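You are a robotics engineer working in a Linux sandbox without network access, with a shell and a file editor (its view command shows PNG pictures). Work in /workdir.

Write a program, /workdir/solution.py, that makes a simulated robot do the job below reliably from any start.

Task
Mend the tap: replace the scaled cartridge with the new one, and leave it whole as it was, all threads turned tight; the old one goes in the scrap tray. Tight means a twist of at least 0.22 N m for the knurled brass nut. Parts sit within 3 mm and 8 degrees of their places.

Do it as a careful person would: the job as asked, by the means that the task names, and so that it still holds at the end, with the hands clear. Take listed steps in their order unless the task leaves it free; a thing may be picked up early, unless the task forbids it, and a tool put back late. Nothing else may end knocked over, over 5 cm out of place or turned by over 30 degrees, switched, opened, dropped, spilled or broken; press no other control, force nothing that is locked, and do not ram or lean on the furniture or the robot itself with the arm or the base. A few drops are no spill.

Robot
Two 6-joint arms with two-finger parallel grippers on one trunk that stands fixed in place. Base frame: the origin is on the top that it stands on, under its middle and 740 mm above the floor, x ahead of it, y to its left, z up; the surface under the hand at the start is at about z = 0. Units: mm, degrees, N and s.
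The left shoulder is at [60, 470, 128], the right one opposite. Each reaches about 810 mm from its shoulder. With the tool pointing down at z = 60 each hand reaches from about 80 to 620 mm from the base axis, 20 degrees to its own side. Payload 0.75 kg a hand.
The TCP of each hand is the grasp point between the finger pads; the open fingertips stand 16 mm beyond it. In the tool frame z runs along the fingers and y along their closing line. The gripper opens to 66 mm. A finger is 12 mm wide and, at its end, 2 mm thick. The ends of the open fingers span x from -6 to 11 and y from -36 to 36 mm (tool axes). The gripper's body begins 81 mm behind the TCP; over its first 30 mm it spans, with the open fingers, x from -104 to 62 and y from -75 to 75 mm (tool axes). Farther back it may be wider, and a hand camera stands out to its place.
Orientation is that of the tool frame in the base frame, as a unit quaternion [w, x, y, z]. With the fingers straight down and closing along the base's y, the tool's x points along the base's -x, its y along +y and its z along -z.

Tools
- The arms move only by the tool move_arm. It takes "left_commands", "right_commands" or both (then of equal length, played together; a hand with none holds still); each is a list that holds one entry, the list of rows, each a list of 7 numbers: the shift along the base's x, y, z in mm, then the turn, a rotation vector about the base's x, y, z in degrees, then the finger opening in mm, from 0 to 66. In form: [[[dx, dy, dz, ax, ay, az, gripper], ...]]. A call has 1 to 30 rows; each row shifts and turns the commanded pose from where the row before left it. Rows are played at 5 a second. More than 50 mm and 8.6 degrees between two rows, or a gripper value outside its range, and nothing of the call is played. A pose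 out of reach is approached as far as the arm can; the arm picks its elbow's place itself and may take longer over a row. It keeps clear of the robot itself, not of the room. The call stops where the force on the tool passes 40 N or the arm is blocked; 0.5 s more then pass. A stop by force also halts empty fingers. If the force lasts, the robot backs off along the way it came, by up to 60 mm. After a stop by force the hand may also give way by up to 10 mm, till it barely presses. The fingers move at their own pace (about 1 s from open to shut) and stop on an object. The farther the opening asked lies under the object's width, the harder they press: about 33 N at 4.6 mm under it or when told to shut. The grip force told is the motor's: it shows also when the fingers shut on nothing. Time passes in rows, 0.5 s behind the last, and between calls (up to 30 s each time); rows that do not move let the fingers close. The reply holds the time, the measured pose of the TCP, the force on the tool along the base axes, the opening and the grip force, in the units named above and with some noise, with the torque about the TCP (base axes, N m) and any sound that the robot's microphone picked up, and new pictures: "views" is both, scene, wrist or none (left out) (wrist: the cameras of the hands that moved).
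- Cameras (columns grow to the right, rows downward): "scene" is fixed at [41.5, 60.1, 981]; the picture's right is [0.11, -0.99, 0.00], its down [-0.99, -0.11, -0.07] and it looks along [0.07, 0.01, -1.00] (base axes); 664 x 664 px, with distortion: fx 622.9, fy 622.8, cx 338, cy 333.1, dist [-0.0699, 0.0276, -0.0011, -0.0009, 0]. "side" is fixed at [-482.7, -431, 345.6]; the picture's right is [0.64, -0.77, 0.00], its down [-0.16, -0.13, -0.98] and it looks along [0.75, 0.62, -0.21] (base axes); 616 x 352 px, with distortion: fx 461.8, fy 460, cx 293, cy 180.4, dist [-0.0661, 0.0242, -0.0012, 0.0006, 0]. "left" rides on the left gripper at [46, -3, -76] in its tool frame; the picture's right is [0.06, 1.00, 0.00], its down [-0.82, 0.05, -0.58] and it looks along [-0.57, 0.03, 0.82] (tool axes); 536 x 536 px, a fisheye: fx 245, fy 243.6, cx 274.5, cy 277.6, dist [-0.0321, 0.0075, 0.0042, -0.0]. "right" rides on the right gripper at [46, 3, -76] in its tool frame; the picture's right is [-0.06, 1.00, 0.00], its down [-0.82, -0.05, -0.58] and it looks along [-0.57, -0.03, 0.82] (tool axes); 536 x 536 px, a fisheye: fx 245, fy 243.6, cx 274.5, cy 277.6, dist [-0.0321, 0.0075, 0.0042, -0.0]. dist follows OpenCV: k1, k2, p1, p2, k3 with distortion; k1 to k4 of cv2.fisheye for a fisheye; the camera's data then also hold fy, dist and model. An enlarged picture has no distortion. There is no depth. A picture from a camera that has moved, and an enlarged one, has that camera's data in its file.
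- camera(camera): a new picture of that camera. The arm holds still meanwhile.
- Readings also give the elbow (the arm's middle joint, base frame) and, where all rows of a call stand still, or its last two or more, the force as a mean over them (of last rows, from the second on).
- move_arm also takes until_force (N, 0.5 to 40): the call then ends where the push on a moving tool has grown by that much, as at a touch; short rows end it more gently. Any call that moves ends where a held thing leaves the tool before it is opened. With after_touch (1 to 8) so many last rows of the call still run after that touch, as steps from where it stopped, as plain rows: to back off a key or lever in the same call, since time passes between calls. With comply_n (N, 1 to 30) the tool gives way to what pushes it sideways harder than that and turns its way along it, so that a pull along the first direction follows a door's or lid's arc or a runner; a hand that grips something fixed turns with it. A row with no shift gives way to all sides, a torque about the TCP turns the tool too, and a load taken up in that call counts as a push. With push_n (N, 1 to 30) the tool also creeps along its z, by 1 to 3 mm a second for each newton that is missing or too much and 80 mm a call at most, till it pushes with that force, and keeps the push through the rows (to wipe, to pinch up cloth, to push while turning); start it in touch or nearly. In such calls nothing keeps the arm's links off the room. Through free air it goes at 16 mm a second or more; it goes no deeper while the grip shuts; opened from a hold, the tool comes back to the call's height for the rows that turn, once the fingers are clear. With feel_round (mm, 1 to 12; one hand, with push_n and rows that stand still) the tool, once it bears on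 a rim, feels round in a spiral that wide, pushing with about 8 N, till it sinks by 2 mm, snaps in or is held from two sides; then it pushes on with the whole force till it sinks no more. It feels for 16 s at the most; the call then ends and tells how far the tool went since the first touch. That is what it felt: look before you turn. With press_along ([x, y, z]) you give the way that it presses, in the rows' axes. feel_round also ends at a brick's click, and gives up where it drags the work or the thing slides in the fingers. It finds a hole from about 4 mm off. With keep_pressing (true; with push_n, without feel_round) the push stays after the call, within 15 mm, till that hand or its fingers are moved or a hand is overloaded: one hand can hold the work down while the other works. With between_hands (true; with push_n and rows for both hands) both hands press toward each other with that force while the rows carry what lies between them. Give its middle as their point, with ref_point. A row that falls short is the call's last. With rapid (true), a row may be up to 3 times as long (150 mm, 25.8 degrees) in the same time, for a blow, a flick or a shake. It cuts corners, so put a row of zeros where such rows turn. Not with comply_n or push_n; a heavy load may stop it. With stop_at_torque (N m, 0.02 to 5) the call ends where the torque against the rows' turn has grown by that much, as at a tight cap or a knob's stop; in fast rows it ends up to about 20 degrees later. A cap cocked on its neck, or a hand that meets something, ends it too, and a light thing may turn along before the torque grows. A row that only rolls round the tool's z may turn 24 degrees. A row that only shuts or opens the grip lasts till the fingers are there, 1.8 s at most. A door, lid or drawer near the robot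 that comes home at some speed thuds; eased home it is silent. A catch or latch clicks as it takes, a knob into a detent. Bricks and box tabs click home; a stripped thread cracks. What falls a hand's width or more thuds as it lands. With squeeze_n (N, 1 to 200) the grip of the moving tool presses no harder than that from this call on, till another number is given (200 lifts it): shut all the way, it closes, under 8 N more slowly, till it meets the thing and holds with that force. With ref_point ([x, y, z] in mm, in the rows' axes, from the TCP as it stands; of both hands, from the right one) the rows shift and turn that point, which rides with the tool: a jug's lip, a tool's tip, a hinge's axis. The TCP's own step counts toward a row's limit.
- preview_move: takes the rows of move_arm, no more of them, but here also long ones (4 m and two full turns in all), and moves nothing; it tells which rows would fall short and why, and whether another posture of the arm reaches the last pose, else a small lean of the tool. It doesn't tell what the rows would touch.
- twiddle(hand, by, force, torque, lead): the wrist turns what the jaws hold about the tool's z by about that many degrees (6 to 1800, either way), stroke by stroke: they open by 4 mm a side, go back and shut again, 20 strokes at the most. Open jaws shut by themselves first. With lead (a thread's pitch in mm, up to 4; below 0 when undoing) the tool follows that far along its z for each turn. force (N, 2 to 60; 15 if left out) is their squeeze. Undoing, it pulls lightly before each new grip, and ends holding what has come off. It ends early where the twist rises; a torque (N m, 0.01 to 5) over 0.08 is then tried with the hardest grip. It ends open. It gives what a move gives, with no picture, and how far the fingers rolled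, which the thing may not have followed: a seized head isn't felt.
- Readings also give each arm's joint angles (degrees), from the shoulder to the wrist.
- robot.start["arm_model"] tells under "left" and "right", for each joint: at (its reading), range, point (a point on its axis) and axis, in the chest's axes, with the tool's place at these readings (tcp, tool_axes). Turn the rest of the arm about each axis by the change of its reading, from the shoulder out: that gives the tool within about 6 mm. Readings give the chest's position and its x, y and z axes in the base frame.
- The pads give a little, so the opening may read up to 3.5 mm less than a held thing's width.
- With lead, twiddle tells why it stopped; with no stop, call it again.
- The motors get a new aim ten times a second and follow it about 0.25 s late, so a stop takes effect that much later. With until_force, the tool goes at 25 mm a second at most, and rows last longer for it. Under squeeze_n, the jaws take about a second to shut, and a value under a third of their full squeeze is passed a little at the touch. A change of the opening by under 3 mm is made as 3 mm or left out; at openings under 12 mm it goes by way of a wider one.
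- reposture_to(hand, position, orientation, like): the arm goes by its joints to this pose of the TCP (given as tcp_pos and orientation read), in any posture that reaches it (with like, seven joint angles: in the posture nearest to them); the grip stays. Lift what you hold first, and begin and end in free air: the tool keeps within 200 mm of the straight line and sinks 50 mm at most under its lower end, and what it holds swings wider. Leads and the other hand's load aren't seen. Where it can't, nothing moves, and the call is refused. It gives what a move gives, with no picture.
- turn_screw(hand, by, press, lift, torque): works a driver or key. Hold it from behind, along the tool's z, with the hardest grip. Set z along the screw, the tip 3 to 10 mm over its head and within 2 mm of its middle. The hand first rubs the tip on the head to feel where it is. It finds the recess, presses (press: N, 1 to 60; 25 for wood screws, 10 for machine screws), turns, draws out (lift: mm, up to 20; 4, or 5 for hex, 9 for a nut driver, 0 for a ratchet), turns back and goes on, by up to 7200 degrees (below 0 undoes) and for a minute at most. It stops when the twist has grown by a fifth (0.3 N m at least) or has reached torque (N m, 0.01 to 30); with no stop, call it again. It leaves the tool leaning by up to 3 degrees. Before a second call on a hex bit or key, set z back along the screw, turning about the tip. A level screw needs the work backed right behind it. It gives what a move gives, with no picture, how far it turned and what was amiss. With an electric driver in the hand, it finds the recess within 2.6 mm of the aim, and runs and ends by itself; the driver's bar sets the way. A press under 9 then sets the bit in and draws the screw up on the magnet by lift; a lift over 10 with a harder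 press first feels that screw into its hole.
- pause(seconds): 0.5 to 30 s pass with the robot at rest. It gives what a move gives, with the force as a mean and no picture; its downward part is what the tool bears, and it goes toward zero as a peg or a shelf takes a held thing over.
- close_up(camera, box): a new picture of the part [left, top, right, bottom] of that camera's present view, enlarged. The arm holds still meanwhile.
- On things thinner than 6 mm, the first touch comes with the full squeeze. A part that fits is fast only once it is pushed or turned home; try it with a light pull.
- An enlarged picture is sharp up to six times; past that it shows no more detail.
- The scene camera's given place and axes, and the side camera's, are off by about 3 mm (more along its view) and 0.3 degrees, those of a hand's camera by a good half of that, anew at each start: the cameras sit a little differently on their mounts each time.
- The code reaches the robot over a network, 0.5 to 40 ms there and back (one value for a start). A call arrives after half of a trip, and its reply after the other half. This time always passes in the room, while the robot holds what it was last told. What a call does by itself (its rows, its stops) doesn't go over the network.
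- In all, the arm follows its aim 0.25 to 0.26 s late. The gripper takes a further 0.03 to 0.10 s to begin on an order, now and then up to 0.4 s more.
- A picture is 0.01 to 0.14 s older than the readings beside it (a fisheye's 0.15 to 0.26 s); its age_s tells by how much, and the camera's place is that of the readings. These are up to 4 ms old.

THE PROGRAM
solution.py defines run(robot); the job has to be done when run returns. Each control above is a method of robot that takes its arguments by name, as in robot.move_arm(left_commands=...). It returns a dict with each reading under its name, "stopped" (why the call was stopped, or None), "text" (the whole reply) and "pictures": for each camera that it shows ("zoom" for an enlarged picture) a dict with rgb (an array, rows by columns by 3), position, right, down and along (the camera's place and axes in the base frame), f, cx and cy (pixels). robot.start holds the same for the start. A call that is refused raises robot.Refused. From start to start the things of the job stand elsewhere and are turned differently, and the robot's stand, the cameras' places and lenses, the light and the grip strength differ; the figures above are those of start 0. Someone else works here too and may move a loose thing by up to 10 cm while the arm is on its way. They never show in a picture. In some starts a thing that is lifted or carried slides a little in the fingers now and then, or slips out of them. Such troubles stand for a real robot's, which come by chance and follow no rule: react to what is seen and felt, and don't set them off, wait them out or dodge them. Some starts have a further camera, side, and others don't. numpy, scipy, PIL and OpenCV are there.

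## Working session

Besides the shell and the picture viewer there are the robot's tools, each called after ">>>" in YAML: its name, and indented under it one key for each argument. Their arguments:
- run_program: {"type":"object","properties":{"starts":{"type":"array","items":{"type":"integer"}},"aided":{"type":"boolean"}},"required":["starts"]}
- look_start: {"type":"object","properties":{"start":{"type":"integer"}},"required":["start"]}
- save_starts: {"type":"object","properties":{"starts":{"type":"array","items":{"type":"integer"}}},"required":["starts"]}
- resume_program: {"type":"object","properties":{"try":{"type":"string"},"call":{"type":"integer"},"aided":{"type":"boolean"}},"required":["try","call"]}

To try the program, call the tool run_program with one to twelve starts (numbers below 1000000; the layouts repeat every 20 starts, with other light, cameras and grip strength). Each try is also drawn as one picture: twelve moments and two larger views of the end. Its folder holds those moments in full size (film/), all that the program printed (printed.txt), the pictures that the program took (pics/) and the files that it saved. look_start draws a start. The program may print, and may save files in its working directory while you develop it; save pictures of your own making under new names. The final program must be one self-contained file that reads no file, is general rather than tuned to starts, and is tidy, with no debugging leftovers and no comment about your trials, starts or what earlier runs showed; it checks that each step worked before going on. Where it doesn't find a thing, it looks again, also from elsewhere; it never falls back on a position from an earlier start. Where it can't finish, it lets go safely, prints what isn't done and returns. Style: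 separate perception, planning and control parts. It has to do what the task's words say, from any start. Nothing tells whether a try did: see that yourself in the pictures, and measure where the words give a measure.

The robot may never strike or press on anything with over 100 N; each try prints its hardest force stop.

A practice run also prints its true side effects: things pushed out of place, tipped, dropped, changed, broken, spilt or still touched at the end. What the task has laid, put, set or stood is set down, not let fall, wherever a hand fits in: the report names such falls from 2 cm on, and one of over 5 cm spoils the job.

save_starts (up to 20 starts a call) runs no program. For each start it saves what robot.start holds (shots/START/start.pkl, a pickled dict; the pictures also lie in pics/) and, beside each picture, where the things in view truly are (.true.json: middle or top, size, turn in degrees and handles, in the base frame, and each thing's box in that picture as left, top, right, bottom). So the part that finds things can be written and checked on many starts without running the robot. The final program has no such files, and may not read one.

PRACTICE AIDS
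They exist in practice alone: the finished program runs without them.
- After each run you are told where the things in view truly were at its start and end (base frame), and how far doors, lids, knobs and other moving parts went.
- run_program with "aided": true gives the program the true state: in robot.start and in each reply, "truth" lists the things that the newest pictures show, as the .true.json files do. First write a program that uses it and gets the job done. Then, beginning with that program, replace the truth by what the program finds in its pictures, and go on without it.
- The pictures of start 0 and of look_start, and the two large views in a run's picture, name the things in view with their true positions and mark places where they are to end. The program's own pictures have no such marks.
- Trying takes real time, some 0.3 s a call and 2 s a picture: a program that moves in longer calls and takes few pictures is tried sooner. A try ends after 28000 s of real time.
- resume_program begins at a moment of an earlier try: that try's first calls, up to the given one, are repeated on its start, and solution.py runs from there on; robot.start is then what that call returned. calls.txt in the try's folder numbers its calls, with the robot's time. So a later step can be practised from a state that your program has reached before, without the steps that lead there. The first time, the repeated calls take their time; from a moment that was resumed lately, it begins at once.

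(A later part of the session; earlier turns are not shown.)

```bash
cd /workdir; wc -l src/*.py; cat src/a_head.py src/c1_shapes.py src/c2_things.py
```

```text
  124 src/a_head.py
  228 src/c1_shapes.py
  140 src/c2_things.py
  227 src/d1_view.py
   28 src/d2_lug.py
   93 src/d3_fallen.py
   97 src/e1_arm.py
  214 src/e2_bench.py
  188 src/f1_hand.py
   38 src/f2_crew.py
  186 src/g1_scout.py
  326 src/g2_job.py
 1889 total
"""Mend the tap.

The lever, the dome cover, the nut and the ring are taken off and stood on the table, the scaled
cartridge is set into the scrap tray, the new one is put in with its lug in the slot, and the
other parts go back in reverse order.

Lengths are in mm and angles in degrees. A pose is a 4 x 4 matrix.
"""
from contextlib import suppress
from dataclasses import dataclass, field
from functools import cached_property, partial

import cv2
import numpy as np
from scipy.optimize import least_squares
from scipy.spatial.transform import Rotation


class Mishap(Exception):
    """A step did not work out; it may be tried again."""


class GiveUp(Exception):
    """The job cannot be finished."""


# ======================================================================================
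# Geometry
# ======================================================================================

DOWN = np.diag([-1.0, 1.0, -1.0, 1.0])  # the tool with its fingers straight down, at yaw 0
STILL = np.zeros(6)  # neither a shift nor a turn


def pose(position=(0, 0, 0), turn=(0, 0, 0)):
    """The pose with this position and this rotation vector."""
    matrix = np.eye(4)
    matrix[:3, :3] = cv2.Rodrigues(np.radians(np.asarray(turn, float)))[0]
    matrix[:3, 3] = position
    return matrix


def upright(x=0.0, y=0.0, z=0.0, yaw=0.0):
    return pose((x, y, z), (0, 0, yaw))


def unit(vectors):
    return vectors / (np.linalg.norm(vectors, axis=-1, keepdims=True) + 1e-12)


def inverse(matrix):
    return np.linalg.inv(matrix)


def carry(matrix, points):
    """Points given in the frame `matrix`, in the frame that it is given in."""
    return np.asarray(points, float) @ matrix[:3, :3].T + matrix[:3, 3]


def turn_of(matrix):
    return Rotation.from_matrix(matrix[:3, :3]).as_rotvec(degrees=True)


def six(matrix):
    """Position and rotation vector in one array."""
    return np.r_[matrix[:3, 3], turn_of(matrix)]


def from_six(values):
    return pose(values[:3], values[3:])


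def step_between(start, end):
    """The shift and the turn, both in base axes, that lead from one pose to the other."""
    return np.r_[end[:3, 3] - start[:3, 3], turn_of(end[:3, :3] @ start[:3, :3].T)]


def stepped(start, step):
    end = pose(turn=step[3:]) @ start
    end[:3, 3] = start[:3, 3] + step[:3]
    return end


def yaw_of(matrix):
    """The heading of a frame, upright or pointing down, taken from its y axis."""
    return np.degrees(np.arctan2(-matrix[0, 1], matrix[1, 1]))


def tilt_of(matrix):
    return np.degrees(np.arccos(np.clip(matrix[2, 2], -1, 1)))


def distance(one, other):
    """How far apart two poses are in plan."""
    return np.linalg.norm(one[:2, 3] - other[:2, 3])


def levelled(matrix):
    return upright(*matrix[:3, 3], yaw_of(matrix))


def wrap(angle, period=360.0):
    return (angle + period / 2) % period - period / 2


def circle(count):
    """Unit vectors evenly spread round the z axis."""
    angle = np.linspace(0, 2 * np.pi, count, endpoint=False)
    return np.c_[np.cos(angle), np.sin(angle), np.zeros(count)]


def spread(*deviations):
    """The covariance of independent errors of these sizes."""
    return np.diag(np.square(np.array(deviations, float)))


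def frame(position, axes):
    """The pose whose x, y and z axes are the rows of `axes`, made exactly square."""
    left, _, right = np.linalg.svd(np.array(axes, float).T)
    matrix = pose(position)
    matrix[:3, :3] = left @ right
    return matrix


# ======================================================================================
# What the things look like
# ======================================================================================

# How an edge shows: by any contrast, or by what lies inside it being warmer, bluer, redder or
# darker than what lies outside.
ANY, WARM, BLUE, RED, DARK = range(5)
TINTS = np.array([[0, 0, 0], [1, -0.3, -0.7], [-0.8, -0.2, 1], [1, -0.8, -0.2], [0, 0, 0]])


@dataclass
class Rim:
    """A level circle. Like all edges it is traced as points, tangents and outward directions.

    With `drop` it tops a wall of that height, whose foot is the outline where it faces the eye.
    """
    radius: float
    z: float
    cue: int = ANY
    drop: float = 0.0
    hole: bool = False
    centre: tuple = (0, 0)
    count: int = 60

    def trace(self, eye):
        radial = circle(self.count)
        points = radial * self.radius + [*self.centre, self.z]
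        out = -radial if self.hole else radial
        points[((eye - points) * out).sum(axis=1) > 0, 2] -= self.drop
        return points, np.cross([0, 0, 1], radial), out


@dataclass
class Rod:
    """The two sides of a rod, as the eye sees them. Each end is an ellipse with two half axes."""
    start: tuple
    end: tuple
    first: tuple
    last: tuple
    cue: int = ANY
    count: int = 10

    def trace(self, eye):
        middle = np.linspace(self.start, self.end, self.count, dtype=float)
        halves = np.linspace(self.first, self.last, self.count, dtype=float)
        along = unit(middle[-1] - middle[0])
        axes = np.array([[1, 0, 0], np.cross(along, [1, 0, 0])])
        x, y = ((eye - middle) @ axes.T / halves).T
        angle = np.arctan2(y, x) + np.outer([-1, 1], np.arccos(1 / np.maximum(np.hypot(x, y), 1)))
        out = (np.stack([np.cos(angle), np.sin(angle)], axis=-1) * halves @ axes).reshape(-1, 3)
        return np.tile(middle, (2, 1)) + out, np.tile(along, (len(out), 1)), unit(out)


def wall(radius, low, high, cue=ANY, count=10, top_radius=None):
    """The two sides of a standing cylinder or cone."""
    return Rod((0, 0, low), (0, 0, high), (radius,) * 2, (top_radius or radius,) * 2, cue, count)


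@dataclass
class Line:
    """A straight edge; `drop` is as for a rim."""
    start: tuple
    end: tuple
    out: tuple
    cue: int = ANY
    count: int = 12
    drop: float = 0.0

    def trace(self, eye):
        points = np.linspace(self.start, self.end, self.count, dtype=float)
        if (eye - points[0]) @ self.out > 0:
            points[:, 2] -= self.drop
        along = unit(points[-1] - points[0])
        return points, np.tile(along, (self.count, 1)), np.tile(self.out, (self.count, 1))


def rectangle(half_x, half_y, z, cue, count, drop=0.0, share=0.92):
    """The middle parts of the four sides of a level rectangle."""
    x, y = share * half_x, share * half_y
    return [line for s in (-1, 1) for line in (
        Line((s * half_x, -y, z), (s * half_x, y, z), (s, 0, 0), cue, count, drop),
        Line((-x, s * half_y, z), (x, s * half_y, z), (0, s, 0), cue, count, drop))]


def lathe(heights, radii, bore=None):
    """The test whether points lie well inside a turned body with this profile."""
    def inside(points):
        radius, z = np.hypot(points[..., 0], points[..., 1]), points[..., 2]
        solid = (radius < np.interp(z, heights, radii, -1, -1) - 0.5) & (z < heights[-1] - 0.4)
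        return solid if bore is None else solid & (radius > np.interp(z, heights, bore) + 0.5)
    return inside


def bar(half_width, near, far, middle, slope, half_height):
    """The test whether points lie inside a bar that rises along y."""
    def inside(points):
        x, y, z = np.moveaxis(points, -1, 0)
        return ((np.abs(x) < half_width) & (y > near) & (y < far)
                & (np.abs(z - middle - slope * y) < half_height))
    return inside


@dataclass
class Shape:
    """Edges that show in pictures, and the solids that may hide them."""
    edges: list
    solids: list = field(default_factory=list)

    def outline(self, eye, hiders=()):
        """Points, tangents, outward directions and cues of the edges that the eye can see.

        `hiders` are other shapes, each with the pose that leads from this frame into its own.
        """
        traces = [edge.trace(eye) for edge in self.edges]
        points, tangents, outward = (np.concatenate(column) for column in zip(*traces))
        cues = np.repeat([edge.cue for edge in self.edges], [len(trace[0]) for trace in traces])
        length = np.linalg.norm(eye - points, axis=1)
        depths = np.r_[np.arange(0.6, 10, 0.6), np.arange(10, 200, 2.0)]
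        rays = points + (eye - points) * np.minimum(depths[:, None] / length, 1)[..., None]
        seen = np.ones(len(points), bool)
        for shape, into in [(self, np.eye(4)), *hiders]:
            local = carry(into, rays)
            for inside in shape.solids:
                seen &= ~inside(local).any(axis=0)
        return points[seen], tangents[seen], outward[seen], cues[seen]


def turned(heights, radii, bore=None):
    """The shape of a turned body with this profile, good for any direction of view."""
    profile = list(zip(heights, radii))
    edges = [Rim(radius, z, count=int(1.6 * radius)) for z, radius in profile]
    edges += [wall(radius, low + 1, high - 1, count=int((high - low) / 4), top_radius=top_radius)
              for (low, radius), (high, top_radius) in zip(profile, profile[1:]) if high - low >= 8]
    if bore:
        edges += [Rim(bore[end], heights[end], hole=True, count=int(1.6 * bore[end]))
                  for end in (0, -1)]
    return Shape(edges, [lathe(heights, radii, bore)])


@dataclass
class Patch:
    """A level region that speaks for a thing (or, with a weight below 0, against it) by colour."""
    z: float
    colours: str
    weight: float
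    region: callable


def annulus(inner, outer):
    return lambda x, y: (np.hypot(x, y) >= inner) & (np.hypot(x, y) < outer)


def box(half_x, near, far):
    return lambda x, y: (np.abs(x) < half_x) & (y > near) & (y < far)


def without(region, *holes):
    return lambda x, y: region(x, y) & ~np.any([hole(x, y) for hole in holes], axis=0)


@dataclass
class Block:
    """Room that a thing takes up: a rounded rectangle in plan, and its height."""
    top: float
    radius: float = 0.0
    half_width: float = 0.0
    near: float = 0.0
    far: float = 0.0
    hollow: bool = False  # whether only its outline stands so high

    def distance(self, x, y):
        aside, beyond = np.abs(x) - self.half_width, np.maximum(self.near - y, y - self.far)
        if self.hollow:
            return np.abs(np.maximum(aside, beyond)) - self.radius
        return np.hypot(np.maximum(aside, 0), np.maximum(beyond, 0)) - self.radius


@dataclass
class Hold:
    """A way to take a part that lies anyhow: across its axis, at height `z` of its own frame."""
    z: float
    width: float
    yaws: range = range(0, 360, 15)  # how the closing line may be turned about that axis
    slants: tuple = (0, 180)  # how far the fingers may be from pointing along it, top to bottom


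@dataclass(eq=False, repr=False)
class Thing:
    """A thing on the bench. Its frame stands upright in the middle of its underside."""
    name: str
    blocks: list
    extent: float = 0.0  # its patches lie within this distance of its middle
    patches: list = ()
    yaws: range = (0,)  # the headings that its patches tell apart


@dataclass(eq=False, repr=False)
class Part(Thing):
    """A part of the tap. Turned as the tap is, it has its handle along +y or its lug along -y."""
    shape: Shape = None
    seat: float = 0.0  # height of its underside when it is in place
    proud: float = 0.0  # how far above that it rests until it is pressed or screwed home
    entry: float = 0.0  # how far above that it may first touch the tap on its way in
    grip: float = 0.0  # height of the TCP over its underside when it is held
    width: float = 0.0  # the opening of the fingers on it
    grip_yaws: tuple = ()  # how the tool may be turned against it; any way if there are none
    contour: Shape = None  # a simpler shape, by which it is known in any attitude
    holds: list = ()

    @cached_property
    def body(self):
        """Points that are spread evenly through the part."""
        points = np.random.default_rng(0).uniform((-30, -30, 0), (30, 90, 90), (50000, 3))
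        return points[np.any([inside(points) for inside in self.contour.solids], axis=0)][:400]

    @property
    def middle(self):
        return (self.body.mean(axis=0) + [0, 0, self.height / 2]) * [0, 1, 0.5]

    @property
    def height(self):
        return max(block.top for block in self.blocks)

    @property
    def radius(self):
        return self.blocks[0].radius


TRUNK = Thing("trunk", [Block(60, radius=50), Block(105, radius=35)] + [
    Block(high, radius=17, near=0.38 * (low - 95), far=170)
    for low, high in ((105, 140), (140, 180), (180, 230), (230, 800))])
TRUNK_PLACE = upright(yaw=90)

LEAFLET = Thing(
    "leaflet", [Block(min(2 * (depth + 20), 265), half_width=210, near=depth, far=195)
                for depth in range(0, 140, 20)],
    extent=260, yaws=range(-150, -29, 3),
    patches=[Patch(15, "white", 0.5, box(205, 0, 20)), Patch(70, "white", 0.5, box(205, 25, 45)),
             Patch(0, "white", -0.6, box(205, -30, -5)),
             Patch(40, "white", -0.4, without(box(245, 5, 35), box(215, 0, 40)))])

TRAY = Thing(
    "scrap tray", [Block(4, half_width=75, near=-55, far=55),
                   Block(30, radius=4, half_width=71, near=-51, far=51, hollow=True)],
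    extent=110, yaws=range(0, 180, 4),
    patches=[Patch(28, "red", 1, box(74, -54, 54)),
             Patch(25, "red", -1, without(box(88, -68, 68), box(77, -57, 57)))])

TAP = Thing(
    "tap", [Block(12, half_width=45, near=-60, far=60), Block(80, radius=29),
            Block(80, radius=17, far=110)],
    extent=120, yaws=range(-180, 180, 6),
    patches=[Patch(8, "wood beige", 0.75, without(box(44, -59, 59), annulus(0, 30), box(17, 0, 60))),
             Patch(8, "wood beige", -0.6, without(box(58, -73, 73), box(47, -62, 62))),
             Patch(68, "grey", 0.25, box(9, 65, 115))])

BOARD = Shape(rectangle(45, 60, 7.6, WARM, count=30, drop=7.2),
              [lathe([8, 58, 58.1, 80], [27, 27, 21, 21]), bar(17, 0, 125, 38, 0.2, 16)])

HUB = turned([0, 22, 27.7], [19.5, 18, 16])
LEVER = Part(
    "lever", [Block(28, radius=20), Block(37, radius=11, far=74)], extent=86,
    yaws=range(-180, 180, 8),
    patches=[Patch(28, "grey", 0.6, annulus(0, 15)), Patch(32, "grey", 0.4, box(7, 20, 78)),
             Patch(28, "grey", -1, without(box(30, -30, 75), annulus(0, 21), box(15, 0, 80)))],
    shape=Shape([Rim(16, 27.7), Rim(20, 1, count=30)] + [line for s in (-1, 1) for line in (
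                    Line((s * 9.95, 22, 26.2), (s * 8.65, 45, 27.5), (s, 0, 0)),
                    Line((s * 8.65, 47, 27.5), (s * 9.25, 78, 31.2), (s, 0, 0)))],
                [*HUB.solids, bar(8, 12, 84, 21, 0.12, 2)]),
    contour=Shape([*HUB.edges, *rectangle(8.5, 8.5, 0, ANY, count=4, share=0.7),
                   Rod((0, 20, 22.7), (0, 82, 34), (9.8, 4.8), (9, 2.6), count=20),
                   Line((-7, 84, 34), (7, 84, 34), (0, 1, 0), count=4)],
                  [*HUB.solids, bar(8, 12, 84, 19, 0.18, 2.5)]),
    seat=117, proud=2, entry=17, grip=18, width=36.6, grip_yaws=(90, -90),
    holds=[Hold(12, 37, yaws=(90, -90), slants=(0, 30)),
           Hold(6, 38, yaws=(0, 180), slants=(90, 180))])

DOME = Part(
    "dome cover", [Block(58, radius=27)], extent=42,
    patches=[Patch(53, "grey", 1, annulus(15, 25)), Patch(48, "grey", -1, annulus(31, 41))],
    shape=Shape([Rim(27.2, 47.9), Rim(17.6, 58), Rim(13.5, 58, hole=True),
                 Rim(27.1, 0.3, count=40), wall(27.1, 5, 45)],
                [lathe([0, 47.9, 58], [27, 27, 17.6], [24, 24, 13.5])]),
    contour=turned([0, 48, 58], [27, 27, 17.6], [25, 25, 13.5]),
    seat=58, proud=3, entry=46, grip=42, width=51.8, holds=[Hold(22, 52), Hold(38, 52)])

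NUT = Part(
    "nut", [Block(32, radius=24)], extent=42,
    patches=[Patch(32, "brass wood beige", 1, annulus(14, 22)),
             Patch(32, "brass wood beige", -0.3, annulus(0, 10)),
             Patch(30, "brass wood beige", -0.8, annulus(27, 37))],
    shape=Shape([Rim(22.1, 32), Rim(23.9, 29.8), Rim(13, 32, hole=True), Rim(23.8, 1.5, count=40),
                 wall(23.8, 4, 27, count=6)],
                [lathe([0, 29.8, 32], [23.8, 23.8, 22], [19, 19, 13])]),
    contour=turned([0, 29.8, 32], [23.8, 23.8, 22], [21, 21, 13]),
    seat=72, proud=4, entry=26, grip=27, width=45.4, holds=[Hold(15, 45.4)])

RING = Part(
    "ring", [Block(8, radius=17.5)], extent=36,
    patches=[Patch(7, "red", 1, annulus(13, 17)), Patch(7, "red", -0.5, annulus(0, 10)),
             Patch(7, "red", -0.5, annulus(21, 28))],
    shape=Shape([Rim(17.6, 8, RED, drop=8), Rim(12.8, 8, RED, drop=8, hole=True)],
                [lathe([0, 8], [17.6, 17.6], [12.8, 12.8])]),
    contour=turned([0, 8], [17.6, 17.6], [12.8, 12.8]),
    seat=90, entry=18, grip=20, width=33.7, holds=[Hold(4, 33.7, slants=(0, 100))])

CARTRIDGE_SOLIDS = [lathe([0, 42, 42.1, 60], [17.5, 17.5, 12, 10.6]), bar(4.2, -4.2, 4.2, 70, 0, 14.5)]
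LUG = Shape([Line((-2.8, y, 40), (2.8, y, 40), (0, -1, 0), count=5) for y in (-18.7, -19.6)],
            CARTRIDGE_SOLIDS)


def cartridge(name, colours, cue):
    flats = (-4.57, 4.57)
    stem = [Line((x, y, 62), (x, y, 82), (x, y, 0), count=8) for x in flats for y in flats]
    for half, z in ((4.57, 60), (4.57, 84.3), (3.4, 86)):
        stem += rectangle(half, half, z, ANY, count=5, share=0.7)
    return Part(
        name, [Block(60, radius=18), Block(86, radius=7)], extent=42,
        patches=[Patch(42, colours, 0.4, annulus(9, 17)), Patch(14, colours, 0.4, annulus(9, 17)),
                 Patch(60, colours, 0.2, annulus(7, 12)), Patch(30, colours, -0.7, annulus(24, 36))],
        shape=Shape([Rim(17.65, 42), Rim(17.65, 0.3, count=40), wall(17.65, 8, 38, cue),
                     Rim(12.1, 42, count=30), Rim(10.7, 60, count=30), *stem], CARTRIDGE_SOLIDS),
        contour=turned([0, 42, 42.1, 60, 60.1, 86], [17.6, 17.6, 12, 11.2, 5.3, 5.3]),
        seat=48, entry=32, grip=81, width=8, grip_yaws=(0, 90, 180, -90),
        holds=[Hold(18, 35), Hold(34, 35)])


OLD_CARTRIDGE = cartridge("scaled cartridge", "beige wood grey", ANY)
NEW_CARTRIDGE = cartridge("new cartridge", "blue", BLUE)
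CARTRIDGES = (OLD_CARTRIDGE, NEW_CARTRIDGE)
COVERS = (LEVER, DOME, NUT, RING)  # what lies over the cartridge, from the outside in


def tap_shape(fitted):
    """The edges of the tap and its board while these parts are on it."""
    screws = [Rim(3.5, 11.2, centre=(x, y), count=10) for x in (-33, 33) for y in (-48, 48)]
    crown = [Rim(27.2, 105.9) if DOME in fitted else Rim(27, 58)]
    if LEVER in fitted:
        crown.append(Rim(16, 144.8))
    return Shape([*BOARD.edges, *screws, Rim(29, 11.7), *crown], BOARD.solids)


OPEN, SHUT = 66.0, 0.0

# The outline of the open fingers as a hand's camera sees it, in the tool frame.
FINGERS = Shape([line for s in (-1, 1) for line in (
    Line((9.1, s * 35.46, 14), (11.94, s * 41.47, 0), (1, 0, 1), DARK, count=16),
    Line((-2.5, s * 33, 15.4), (5, s * 33, 16.2), (0, -s, 0), DARK),
    Line((-1.7, s * 33, 13), (-6.1, s * 33, -12), (0, -s, 0), DARK, count=16))])


def finger_wedges(opening):
    """For each finger: three edges that enclose it in the picture, and a point between them."""
    edges = np.array([[(13.5, 8, 0), (10, 0, 16)], [(9, -0.7, 17), (-4, -0.7, 17)],
                      [(-4, -0.7, 13), (-7, -0.7, -12)]])
    return [((edges + [0, opening / 2, 0]) * [1, s, 1], np.array([3, s * (opening / 2 + 4), 5]))
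            for s in (-1, 1)]


def gripper_underside(opening):
    """Points of the gripper, in the tool frame, that have to stay over whatever is below."""
    fingers = [(x, s * (opening / 2 + y), 16 - rise) for rise in (0, 25, 50) for s in (-1, 1)
               for x in (-5 - 0.25 * rise, 9 + 0.2 * rise) for y in (0, 3 + 0.45 * rise)]
    body = [(x, y, -74) for x in np.linspace(-104, 64, 10) for y in np.linspace(-75, 75, 9)
            if abs(x) < 50 or abs(y) < 40]
    return np.array(fingers + body)
```

```bash
cd /workdir; cat src/d1_view.py src/d2_lug.py src/d3_fallen.py
```

```text
# ======================================================================================
# Perception
# ======================================================================================

# Colours as log(red / green) and log(blue / green), counted from those of the table top.
PALETTE = {"table": (0, 0), "grey": (0.2, 0.13), "beige": (0.36, -0.02), "wood": (0.48, -0.2),
           "brass": (0.42, -0.6), "red": (1.05, 0.09), "blue": (-0.3, 0.6)}


class View:
    """A picture, and how points project into it."""

    def __init__(self, picture):
        self.rgb = picture["rgb"]
        self.pose = frame(picture["position"], [picture[k] for k in ("right", "down", "along")])
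        self.focal = np.array([picture["f"], picture.get("fy", picture["f"])])
        self.centre = np.array([picture["cx"], picture["cy"]])
        self.lens, self.dist = picture.get("model"), picture.get("dist")
        self.size = np.array(self.rgb.shape[1::-1])
        self.table_colour = None
        self.blind = []  # wedges behind fingers, as inward normals of planes through the camera

    def pixels(self, local):
        """Where points that are given in the camera's frame show."""
        x, y, z = np.moveaxis(np.asarray(local, float), -1, 0)
        k = self.dist
        if self.lens == "fisheye":
            radius = np.hypot(x, y) + 1e-9
            angle = np.arctan2(radius, z)
            gain = angle * np.polyval([*k[::-1], 1], angle ** 2) / radius
            x, y = x * gain, y * gain
        else:
            x, y = x / np.maximum(z, 1e-3), y / np.maximum(z, 1e-3)
            if self.lens:
                r2 = np.minimum(x * x + y * y, 2)
                gain = np.polyval([k[4], k[1], k[0], 1], r2)
                x, y = (x * gain + 2 * k[2] * x * y + k[3] * (r2 + 2 * x * x),
                        y * gain + 2 * k[3] * x * y + k[2] * (r2 + 2 * y * y))
        return np.stack([x, y], axis=-1) * self.focal + self.centre

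    def shows(self, local):
        pixels = self.pixels(local)
        shown = (local[..., 2] > 10) & np.all((pixels > 3) & (pixels < self.size - 4), axis=-1)
        if self.lens == "fisheye":
            shown &= np.linalg.norm(pixels - self.centre, axis=-1) < self.size[0] / 2 - 8
        for normals in self.blind:
            shown &= np.any(local @ normals.T < 0, axis=-1)
        return shown

    def sample(self, image, points):
        """The values of an image where a grid of points shows; 0 where they do not."""
        local = carry(inverse(self.pose), points)
        pixels = np.where(self.shows(local)[..., None], self.pixels(local), -9)
        return cv2.remap(image, pixels.astype(np.float32), None, cv2.INTER_LINEAR)

    @cached_property
    def smooth(self):
        return cv2.GaussianBlur(self.rgb.astype(np.float32), (0, 0), 0.7)

    @cached_property
    def chroma(self):
        """Each pixel's colour as in the palette, and the logarithm of its brightness."""
        red, green, blue = cv2.split(np.log(cv2.GaussianBlur(self.smooth, (0, 0), 0.8) + 6))
        return np.dstack([red - green, blue - green, green])

    @cached_property
    def shares(self):
        """For each colour of the palette, and for white, how much each pixel is of that colour."""
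        chroma = self.chroma - self.table_colour
        miss = np.stack([np.square(chroma[..., :2] - colour).sum(axis=-1)
                         for colour in PALETTE.values()])
        weight = np.exp((miss.min(axis=0) - miss) / 0.012)
        shares = dict(zip(PALETTE, weight / weight.sum(axis=0)))
        shares["white"] = shares["grey"] * np.clip((chroma[..., 2] + 0.7) / 0.3, 0, 1)
        return shares

    def edge_maps(self, width):
        """For twelve directions: how much nearer each pixel is to such an edge than is usual there."""
        light = 500 * np.log(cv2.GaussianBlur(self.smooth, (0, 0), 0.8) + 12)
        dx, dy = (cv2.Sobel(light, cv2.CV_32F, *order) for order in ((1, 0), (0, 1)))
        edges = cv2.Canny(dx.astype(np.int16), dy.astype(np.int16), 48, 96, L2gradient=True) > 0
        facing = np.angle(np.square(dx + 1j * dy).sum(axis=-1), deg=True) / 2
        maps = []
        for angle in range(0, 180, 15):
            others = np.uint8(~edges | (np.abs(wrap(facing - angle, 180)) > 15))
            near = np.exp(-0.5 * np.square(cv2.distanceTransform(others, cv2.DIST_L2, 3) / width))
            maps.append(near - 0.8 * cv2.GaussianBlur(near, (0, 0), 4 * width))
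        return np.stack(maps)

    def share(self, colours):
        return sum(self.shares[name] for name in colours.split()).astype(np.float32)


def level_grid(centre, reach, step, z):
    """A square grid of points; its rows run along x and its columns along y."""
    span = step * np.arange(-int(reach / step), int(reach / step) + 1)
    x, y = np.meshgrid(centre[0] + span, centre[1] + span, indexing="ij")
    return np.stack([x, y, np.full_like(x, z, dtype=float)], axis=-1)


def table_colour(view):
    """The commonest colour where the view shows the table before the robot."""
    colours = view.sample(view.chroma, level_grid((100, 0), 330, 5, 0)).reshape(-1, 3)
    colours = colours[colours[:, 0] < -0.05]
    if not len(colours):
        raise GiveUp("a camera does not show the table")
    colour = np.median(colours, axis=0)
    for radius in (0.2, 0.1, 0.06):
        miss = np.linalg.norm((colours - colour)[:, :2], axis=1)
        colour = np.median(colours[miss <= max(radius, miss.min())], axis=0)
    return colour


def search(view, thing, centre, reach, floor=0.0, allowed=None):
    """Where, within `reach` of `centre`, the colours fit the thing best: a score and a pose."""
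    step = thing.extent / 30
    inner = level_grid((0, 0), thing.extent, step, 0)[..., :2]
    grids = [level_grid(centre, reach + thing.extent, step, floor + p.z) for p in thing.patches]
    planes = [view.sample(view.share(p.colours), grid) for p, grid in zip(thing.patches, grids)]
    places = grids[0][..., :2]
    possible = np.linalg.norm(places - centre[:2], axis=-1) <= reach
    if allowed:
        possible &= allowed(places)
    best = (-np.inf, None)
    for yaw in thing.yaws:
        x, y = np.moveaxis(inner @ upright(yaw=yaw)[:2, :2], -1, 0)
        score = np.where(possible, 0.0, -np.inf)
        for patch, plane in zip(thing.patches, planes):
            mask = patch.region(x, y).astype(np.float32)
            score += cv2.filter2D(plane, -1, mask * (patch.weight / mask.sum()))
        peak = np.unravel_index(score.argmax(), score.shape)
        if score[peak] > best[0]:
            best = (score[peak], upright(*places[peak], floor, yaw))
    return best


@dataclass
class Match:
    """A shape fitted to a view: its pose, how sharply that is known, and how well edges agree."""
    pose: np.ndarray
    information: np.ndarray
    support: float


def edges_across(view, pixels, normals, cues, reach):
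    """The four clearest edges across each outline point: their offsets and their strengths."""
    limit = int(reach.max()) + 4
    offsets = np.arange(-limit, limit + 0.1, 0.5)
    across = pixels[:, None] + offsets[:, None] * normals[:, None]
    sideways = normals[:, None, ::-1] * [-1, 1]
    profile = np.mean([cv2.remap(view.smooth, (across + k * sideways).astype(np.float32), None,
                                 cv2.INTER_LINEAR, borderMode=cv2.BORDER_REPLICATE)
                       for k in (-1.5, 0, 1.5)], axis=0)
    light = profile.mean(axis=-1) + 12
    fall = (profile[:, :-4] - profile[:, 4:]) / cv2.blur(light, (13, 1))[:, 2:-2, None]
    dimming = fall.mean(axis=-1)
    contrast = np.sqrt(dimming ** 2 + 6 * np.square(fall - dimming[..., None]).sum(axis=-1))
    tint = (profile / light[..., None] * TINTS[cues][:, None]).sum(axis=-1)
    response = np.select([cues[:, None] == ANY, cues[:, None] == DARK], [contrast, -dimming],
                         tint[:, :-4] - tint[:, 4:]).clip(0)
    before, here, after = response[:, :-2], response[:, 1:-1], response[:, 2:]
    offsets = offsets[3:-3]
    height = here * ((here > before) & (here >= after) & (np.abs(offsets) <= reach[:, None]))
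    exact = offsets + 0.25 * np.clip((before - after) / (before - 2 * here + after - 1e-9), -1, 1)
    clearest = np.argsort(-height, axis=1)[:, :4]
    exact, height = (np.take_along_axis(values, clearest, axis=1) for values in (exact, height))
    return exact, height ** 2 / (height ** 2 + 0.07 ** 2)


def measure_outline(view, shape, placed, covariance, hiders, least_reach):
    """How the outline's points move with the pose, and the edges found across each of them."""
    to_camera = inverse(view.pose) @ placed
    hiders = [(other, inverse(where) @ placed) for other, where in hiders]
    traced = shape.outline(inverse(to_camera)[:3, 3], hiders)
    shown = view.shows(carry(to_camera, traced[0]))
    if shown.sum() < 15:
        return None
    points, tangents, outward, cues = (column[shown] for column in traced)
    pixels = view.pixels(carry(to_camera, points))

    def image_of(direction):
        return (view.pixels(carry(to_camera, points + 0.01 * direction)) - pixels) / 0.01

    normals = unit(image_of(tangents)[:, ::-1] * [-1, 1])
    normals[(image_of(outward) * normals).sum(axis=1) < 0] *= -1
    by_shift = np.stack([(image_of(axis) * normals).sum(axis=1) for axis in np.eye(3)], axis=1)
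    jacobian = np.c_[by_shift, np.radians(np.cross(points, by_shift))]
    reach = np.clip(2.5 * np.sqrt((jacobian @ covariance * jacobian).sum(axis=1)), least_reach, 30)
    return jacobian, *edges_across(view, pixels, normals, cues, reach)


def agree(jacobian, offsets, strengths, so_far, prior, changes, widths):
    """Draw each trial change of pose to the edges near it; give the best, with its quality."""
    def likelihood(width):
        miss = offsets - (changes @ jacobian.T)[..., None]
        return strengths * np.exp(-0.5 * np.square(miss / width))

    for width in widths:
        near = likelihood(width)
        weight = near / (near.sum(axis=-1, keepdims=True) + 0.15) / max(width, 1) ** 2
        information = (jacobian.T * weight.sum(axis=-1)[:, None]) @ jacobian
        pull = (weight * offsets).sum(axis=-1) @ jacobian - prior @ so_far
        changes = np.linalg.solve(information + prior, pull[..., None])[..., 0]
    support = likelihood(widths[-1]).max(axis=-1)
    total = changes + so_far
    best = np.argmax(support.sum(axis=1) - (total @ prior * total).sum(axis=1))
    return changes[best], information[best], support[best].mean()


def match(view, shape, guess, covariance, hiders=()):
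    """Fit a shape to the edges in a view, from a guess of its pose that is this uncertain."""
    prior, placed = np.linalg.inv(covariance), guess
    random = np.random.default_rng(0)
    for trials, least_reach, widths in ((60, 4, (6, 5, 4, 3, 3, 2, 2, 1.5, 1.5, 1, 1)),
                                        (10, 4, (2, 2, 1.5, 1, 1, 0.8, 0.8)),
                                        (0, 2.5, (1, 1, 0.8, 0.8, 0.8))):
        measured = measure_outline(view, shape, placed, covariance, hiders, least_reach)
        if measured is None:
            return Match(guess, np.zeros((6, 6)), 0.0)
        changes = np.vstack([np.zeros(6), random.multivariate_normal(STILL, covariance, trials)])
        change, information, support = agree(*measured, six(inverse(guess) @ placed), prior,
                                             changes, widths)
        placed = placed @ from_six(change)
        covariance = np.linalg.inv(information / 25 + prior)
    return Match(placed, information, support)


def best_match(view, shape, guesses, covariance, hiders=()):
    """The best fit from several guesses; a clear one ends the search."""
    best = None
    for guess in guesses:
        seen = match(view, shape, guess, covariance, hiders)
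        if best is None or seen.support > best.support:
            best = seen
        if best.support > 0.8:
            break
    return best


def find_lug(view, placed):
    """A cartridge's pose, turned by quarters so that it fits the white lug, if that shows."""
    def whiteness(turned):
        points = LUG.outline((inverse(turned) @ view.pose)[:3, 3])[0]
        if len(points) < 5:
            return 0.0
        white = [view.sample(view.share("grey"), carry(turned @ upright(yaw=aside), points)[None])
                 for aside in (0, -26, 26)]
        return white[0].mean() - np.mean(white[1:])

    options = [placed @ upright(yaw=turn) for turn in (0, 90, 180, 270)]
    scores = np.array([whiteness(option) for option in options])
    second, first = np.sort(scores)[-2:]
    return options[scores.argmax()] if first > max(second, 0) + 0.35 else None


def clues(view, part, before, allowed):
    """The middles of blots of a part's colour, clearest first; `before` shows which are not new."""
    grid = level_grid((200, 0), 560, 4, 20)
    colours = part.patches[0].colours
    blots = view.sample(view.share(colours), grid)
    if before:
        old = before.sample(before.share(colours), grid)
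        change = np.abs(view.sample(view.chroma, grid) - before.sample(before.chroma, grid))[..., 2]
        blots = np.maximum(blots - cv2.dilate(old, None), 0) + 0.3 * np.clip(change - 0.15, 0, 0.5)
    blots = blots * allowed(grid[..., :2])
    score = cv2.GaussianBlur(blots, (0, 0), 4) - cv2.GaussianBlur(blots, (0, 0), 12)
    peaks = (score > 0.03) & (score == cv2.dilate(score, np.ones((19, 19))))
    return list(grid[peaks][np.argsort(-score[peaks])][:, :2])


class Likeness:
    """Finds a part in any attitude near a point, by the edges and colours of several views."""

    def __init__(self, views, part, point, hiders):
        self.views, self.part, self.point, self.hiders = views, part, point, hiders
        self.colours = [view.share(part.patches[0].colours) for view in views]
        self.scales = [view.focal[0] / np.linalg.norm(point - view.pose[:3, 3]) for view in views]
        self.edges = None

    def tolerate(self, miss):
        self.edges = [view.edge_maps(miss * scale) for view, scale in zip(self.views, self.scales)]

    def judge(self, placed, shifts):
        """The best of these shifts of a pose: its score, that per outline point, and the pose."""
        part, scores, count = self.part, np.zeros(len(shifts)), 1e-9
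        hiders = [(shape, inverse(where) @ placed) for shape, where in self.hiders]
        for view, edges, colours, scale in zip(self.views, self.edges, self.colours, self.scales):
            to_camera = inverse(view.pose) @ placed
            points, tangents, *_ = part.contour.outline(inverse(to_camera)[:3, 3], hiders)
            shown = view.shows(carry(to_camera, points))
            outline, ahead, body, middle = (view.pixels(carry(to_camera, each)) for each in (
                points[shown], (points + tangents)[shown], part.body[:60], part.middle))
            moves = view.pixels(carry(to_camera, part.middle + shifts @ placed[:3, :3])) - middle
            along = (ahead - outline) @ [1j, -1]
            facing = np.round(np.angle(along, deg=True) / 15).astype(int) % 12
            near = edges[(facing, *indices(view, outline + moves[:, None]))]
            colour = colours[indices(view, body + moves[:, None])].mean(axis=1, keepdims=True)
            gains = near * np.minimum(0.4 + 1.5 * colour, 1) + 0.2 * colour - 0.35
            scores += gains @ np.abs(along) / scale
            count += np.abs(along).sum() / scale
        best = scores.argmax()
        return scores[best], scores[best] / count, pose(shifts[best]) @ placed

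    def polish(self, placed, size):
        """The best pose within about `size` mm and degrees of this one."""
        shifts = cube(size / 2, size / 4, np.array([-1, 0, 1]) * size / 3)
        best, centred = self.judge(placed, shifts), pose(self.part.middle)
        for turn in np.random.default_rng(size).normal(0, 0.6 * size, (16, 3)):
            trial = self.judge(best[2] @ centred @ pose(turn=turn) @ inverse(centred), shifts)
            best = trial if trial[0] > best[0] else best
        return best

    def find(self, on_tap):
        """The likeliest pose of the part on the tap or on the table: its score and the pose."""
        part, found = self.part, []
        shifts = cube(30, 3, np.arange(0, 55, 9) if on_tap else (0, 8))
        self.tolerate(2.5)
        for tilt, yaws in attitudes(part):
            placed = pose(turn=(0, tilt, 0)) @ pose(-part.middle)
            z = part.seat + part.middle[2] if on_tap else -carry(placed, part.body)[:, 2].min()
            if abs(tilt) < 65 or not on_tap:
                trials = [self.judge(upright(*self.point[:2], z, yaw) @ placed, shifts)
                          for yaw in yaws]
                found += sorted(trials, key=lambda each: -each[0])[:2]
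        for keep, size, miss in ((16, 8, 2), (8, 5, 1.5), (4, 3, 1.2)):
            self.tolerate(miss)
            found.sort(key=lambda each: -each[0])
            found = [self.polish(each[2], size) for each in found[:keep]]
        return max(found, key=lambda each: each[0])[1:]


def indices(view, pixels):
    """The rows and the columns of the picture that are nearest to these places in it."""
    return tuple(np.moveaxis(np.clip(np.round(pixels), 0, view.size - 1).astype(int), -1, 0)[::-1])


def cube(reach, step, heights):
    return np.vstack([level_grid((0, 0), reach, step, z).reshape(-1, 3) for z in heights])


def attitudes(part):
    """Tilts about the y axis, each with yaws, that cover the ways in which a part may rest."""
    if part is LEVER:
        return [(tilt, range(0, 360, 10)) for tilt in range(-150, 181, 30)]
    return [(tilt, np.linspace(0, 360, max(int(24 * np.sin(np.radians(tilt))), 1), endpoint=False))
            for tilt in range(0, 91 if part is RING else 181, 15)]
```

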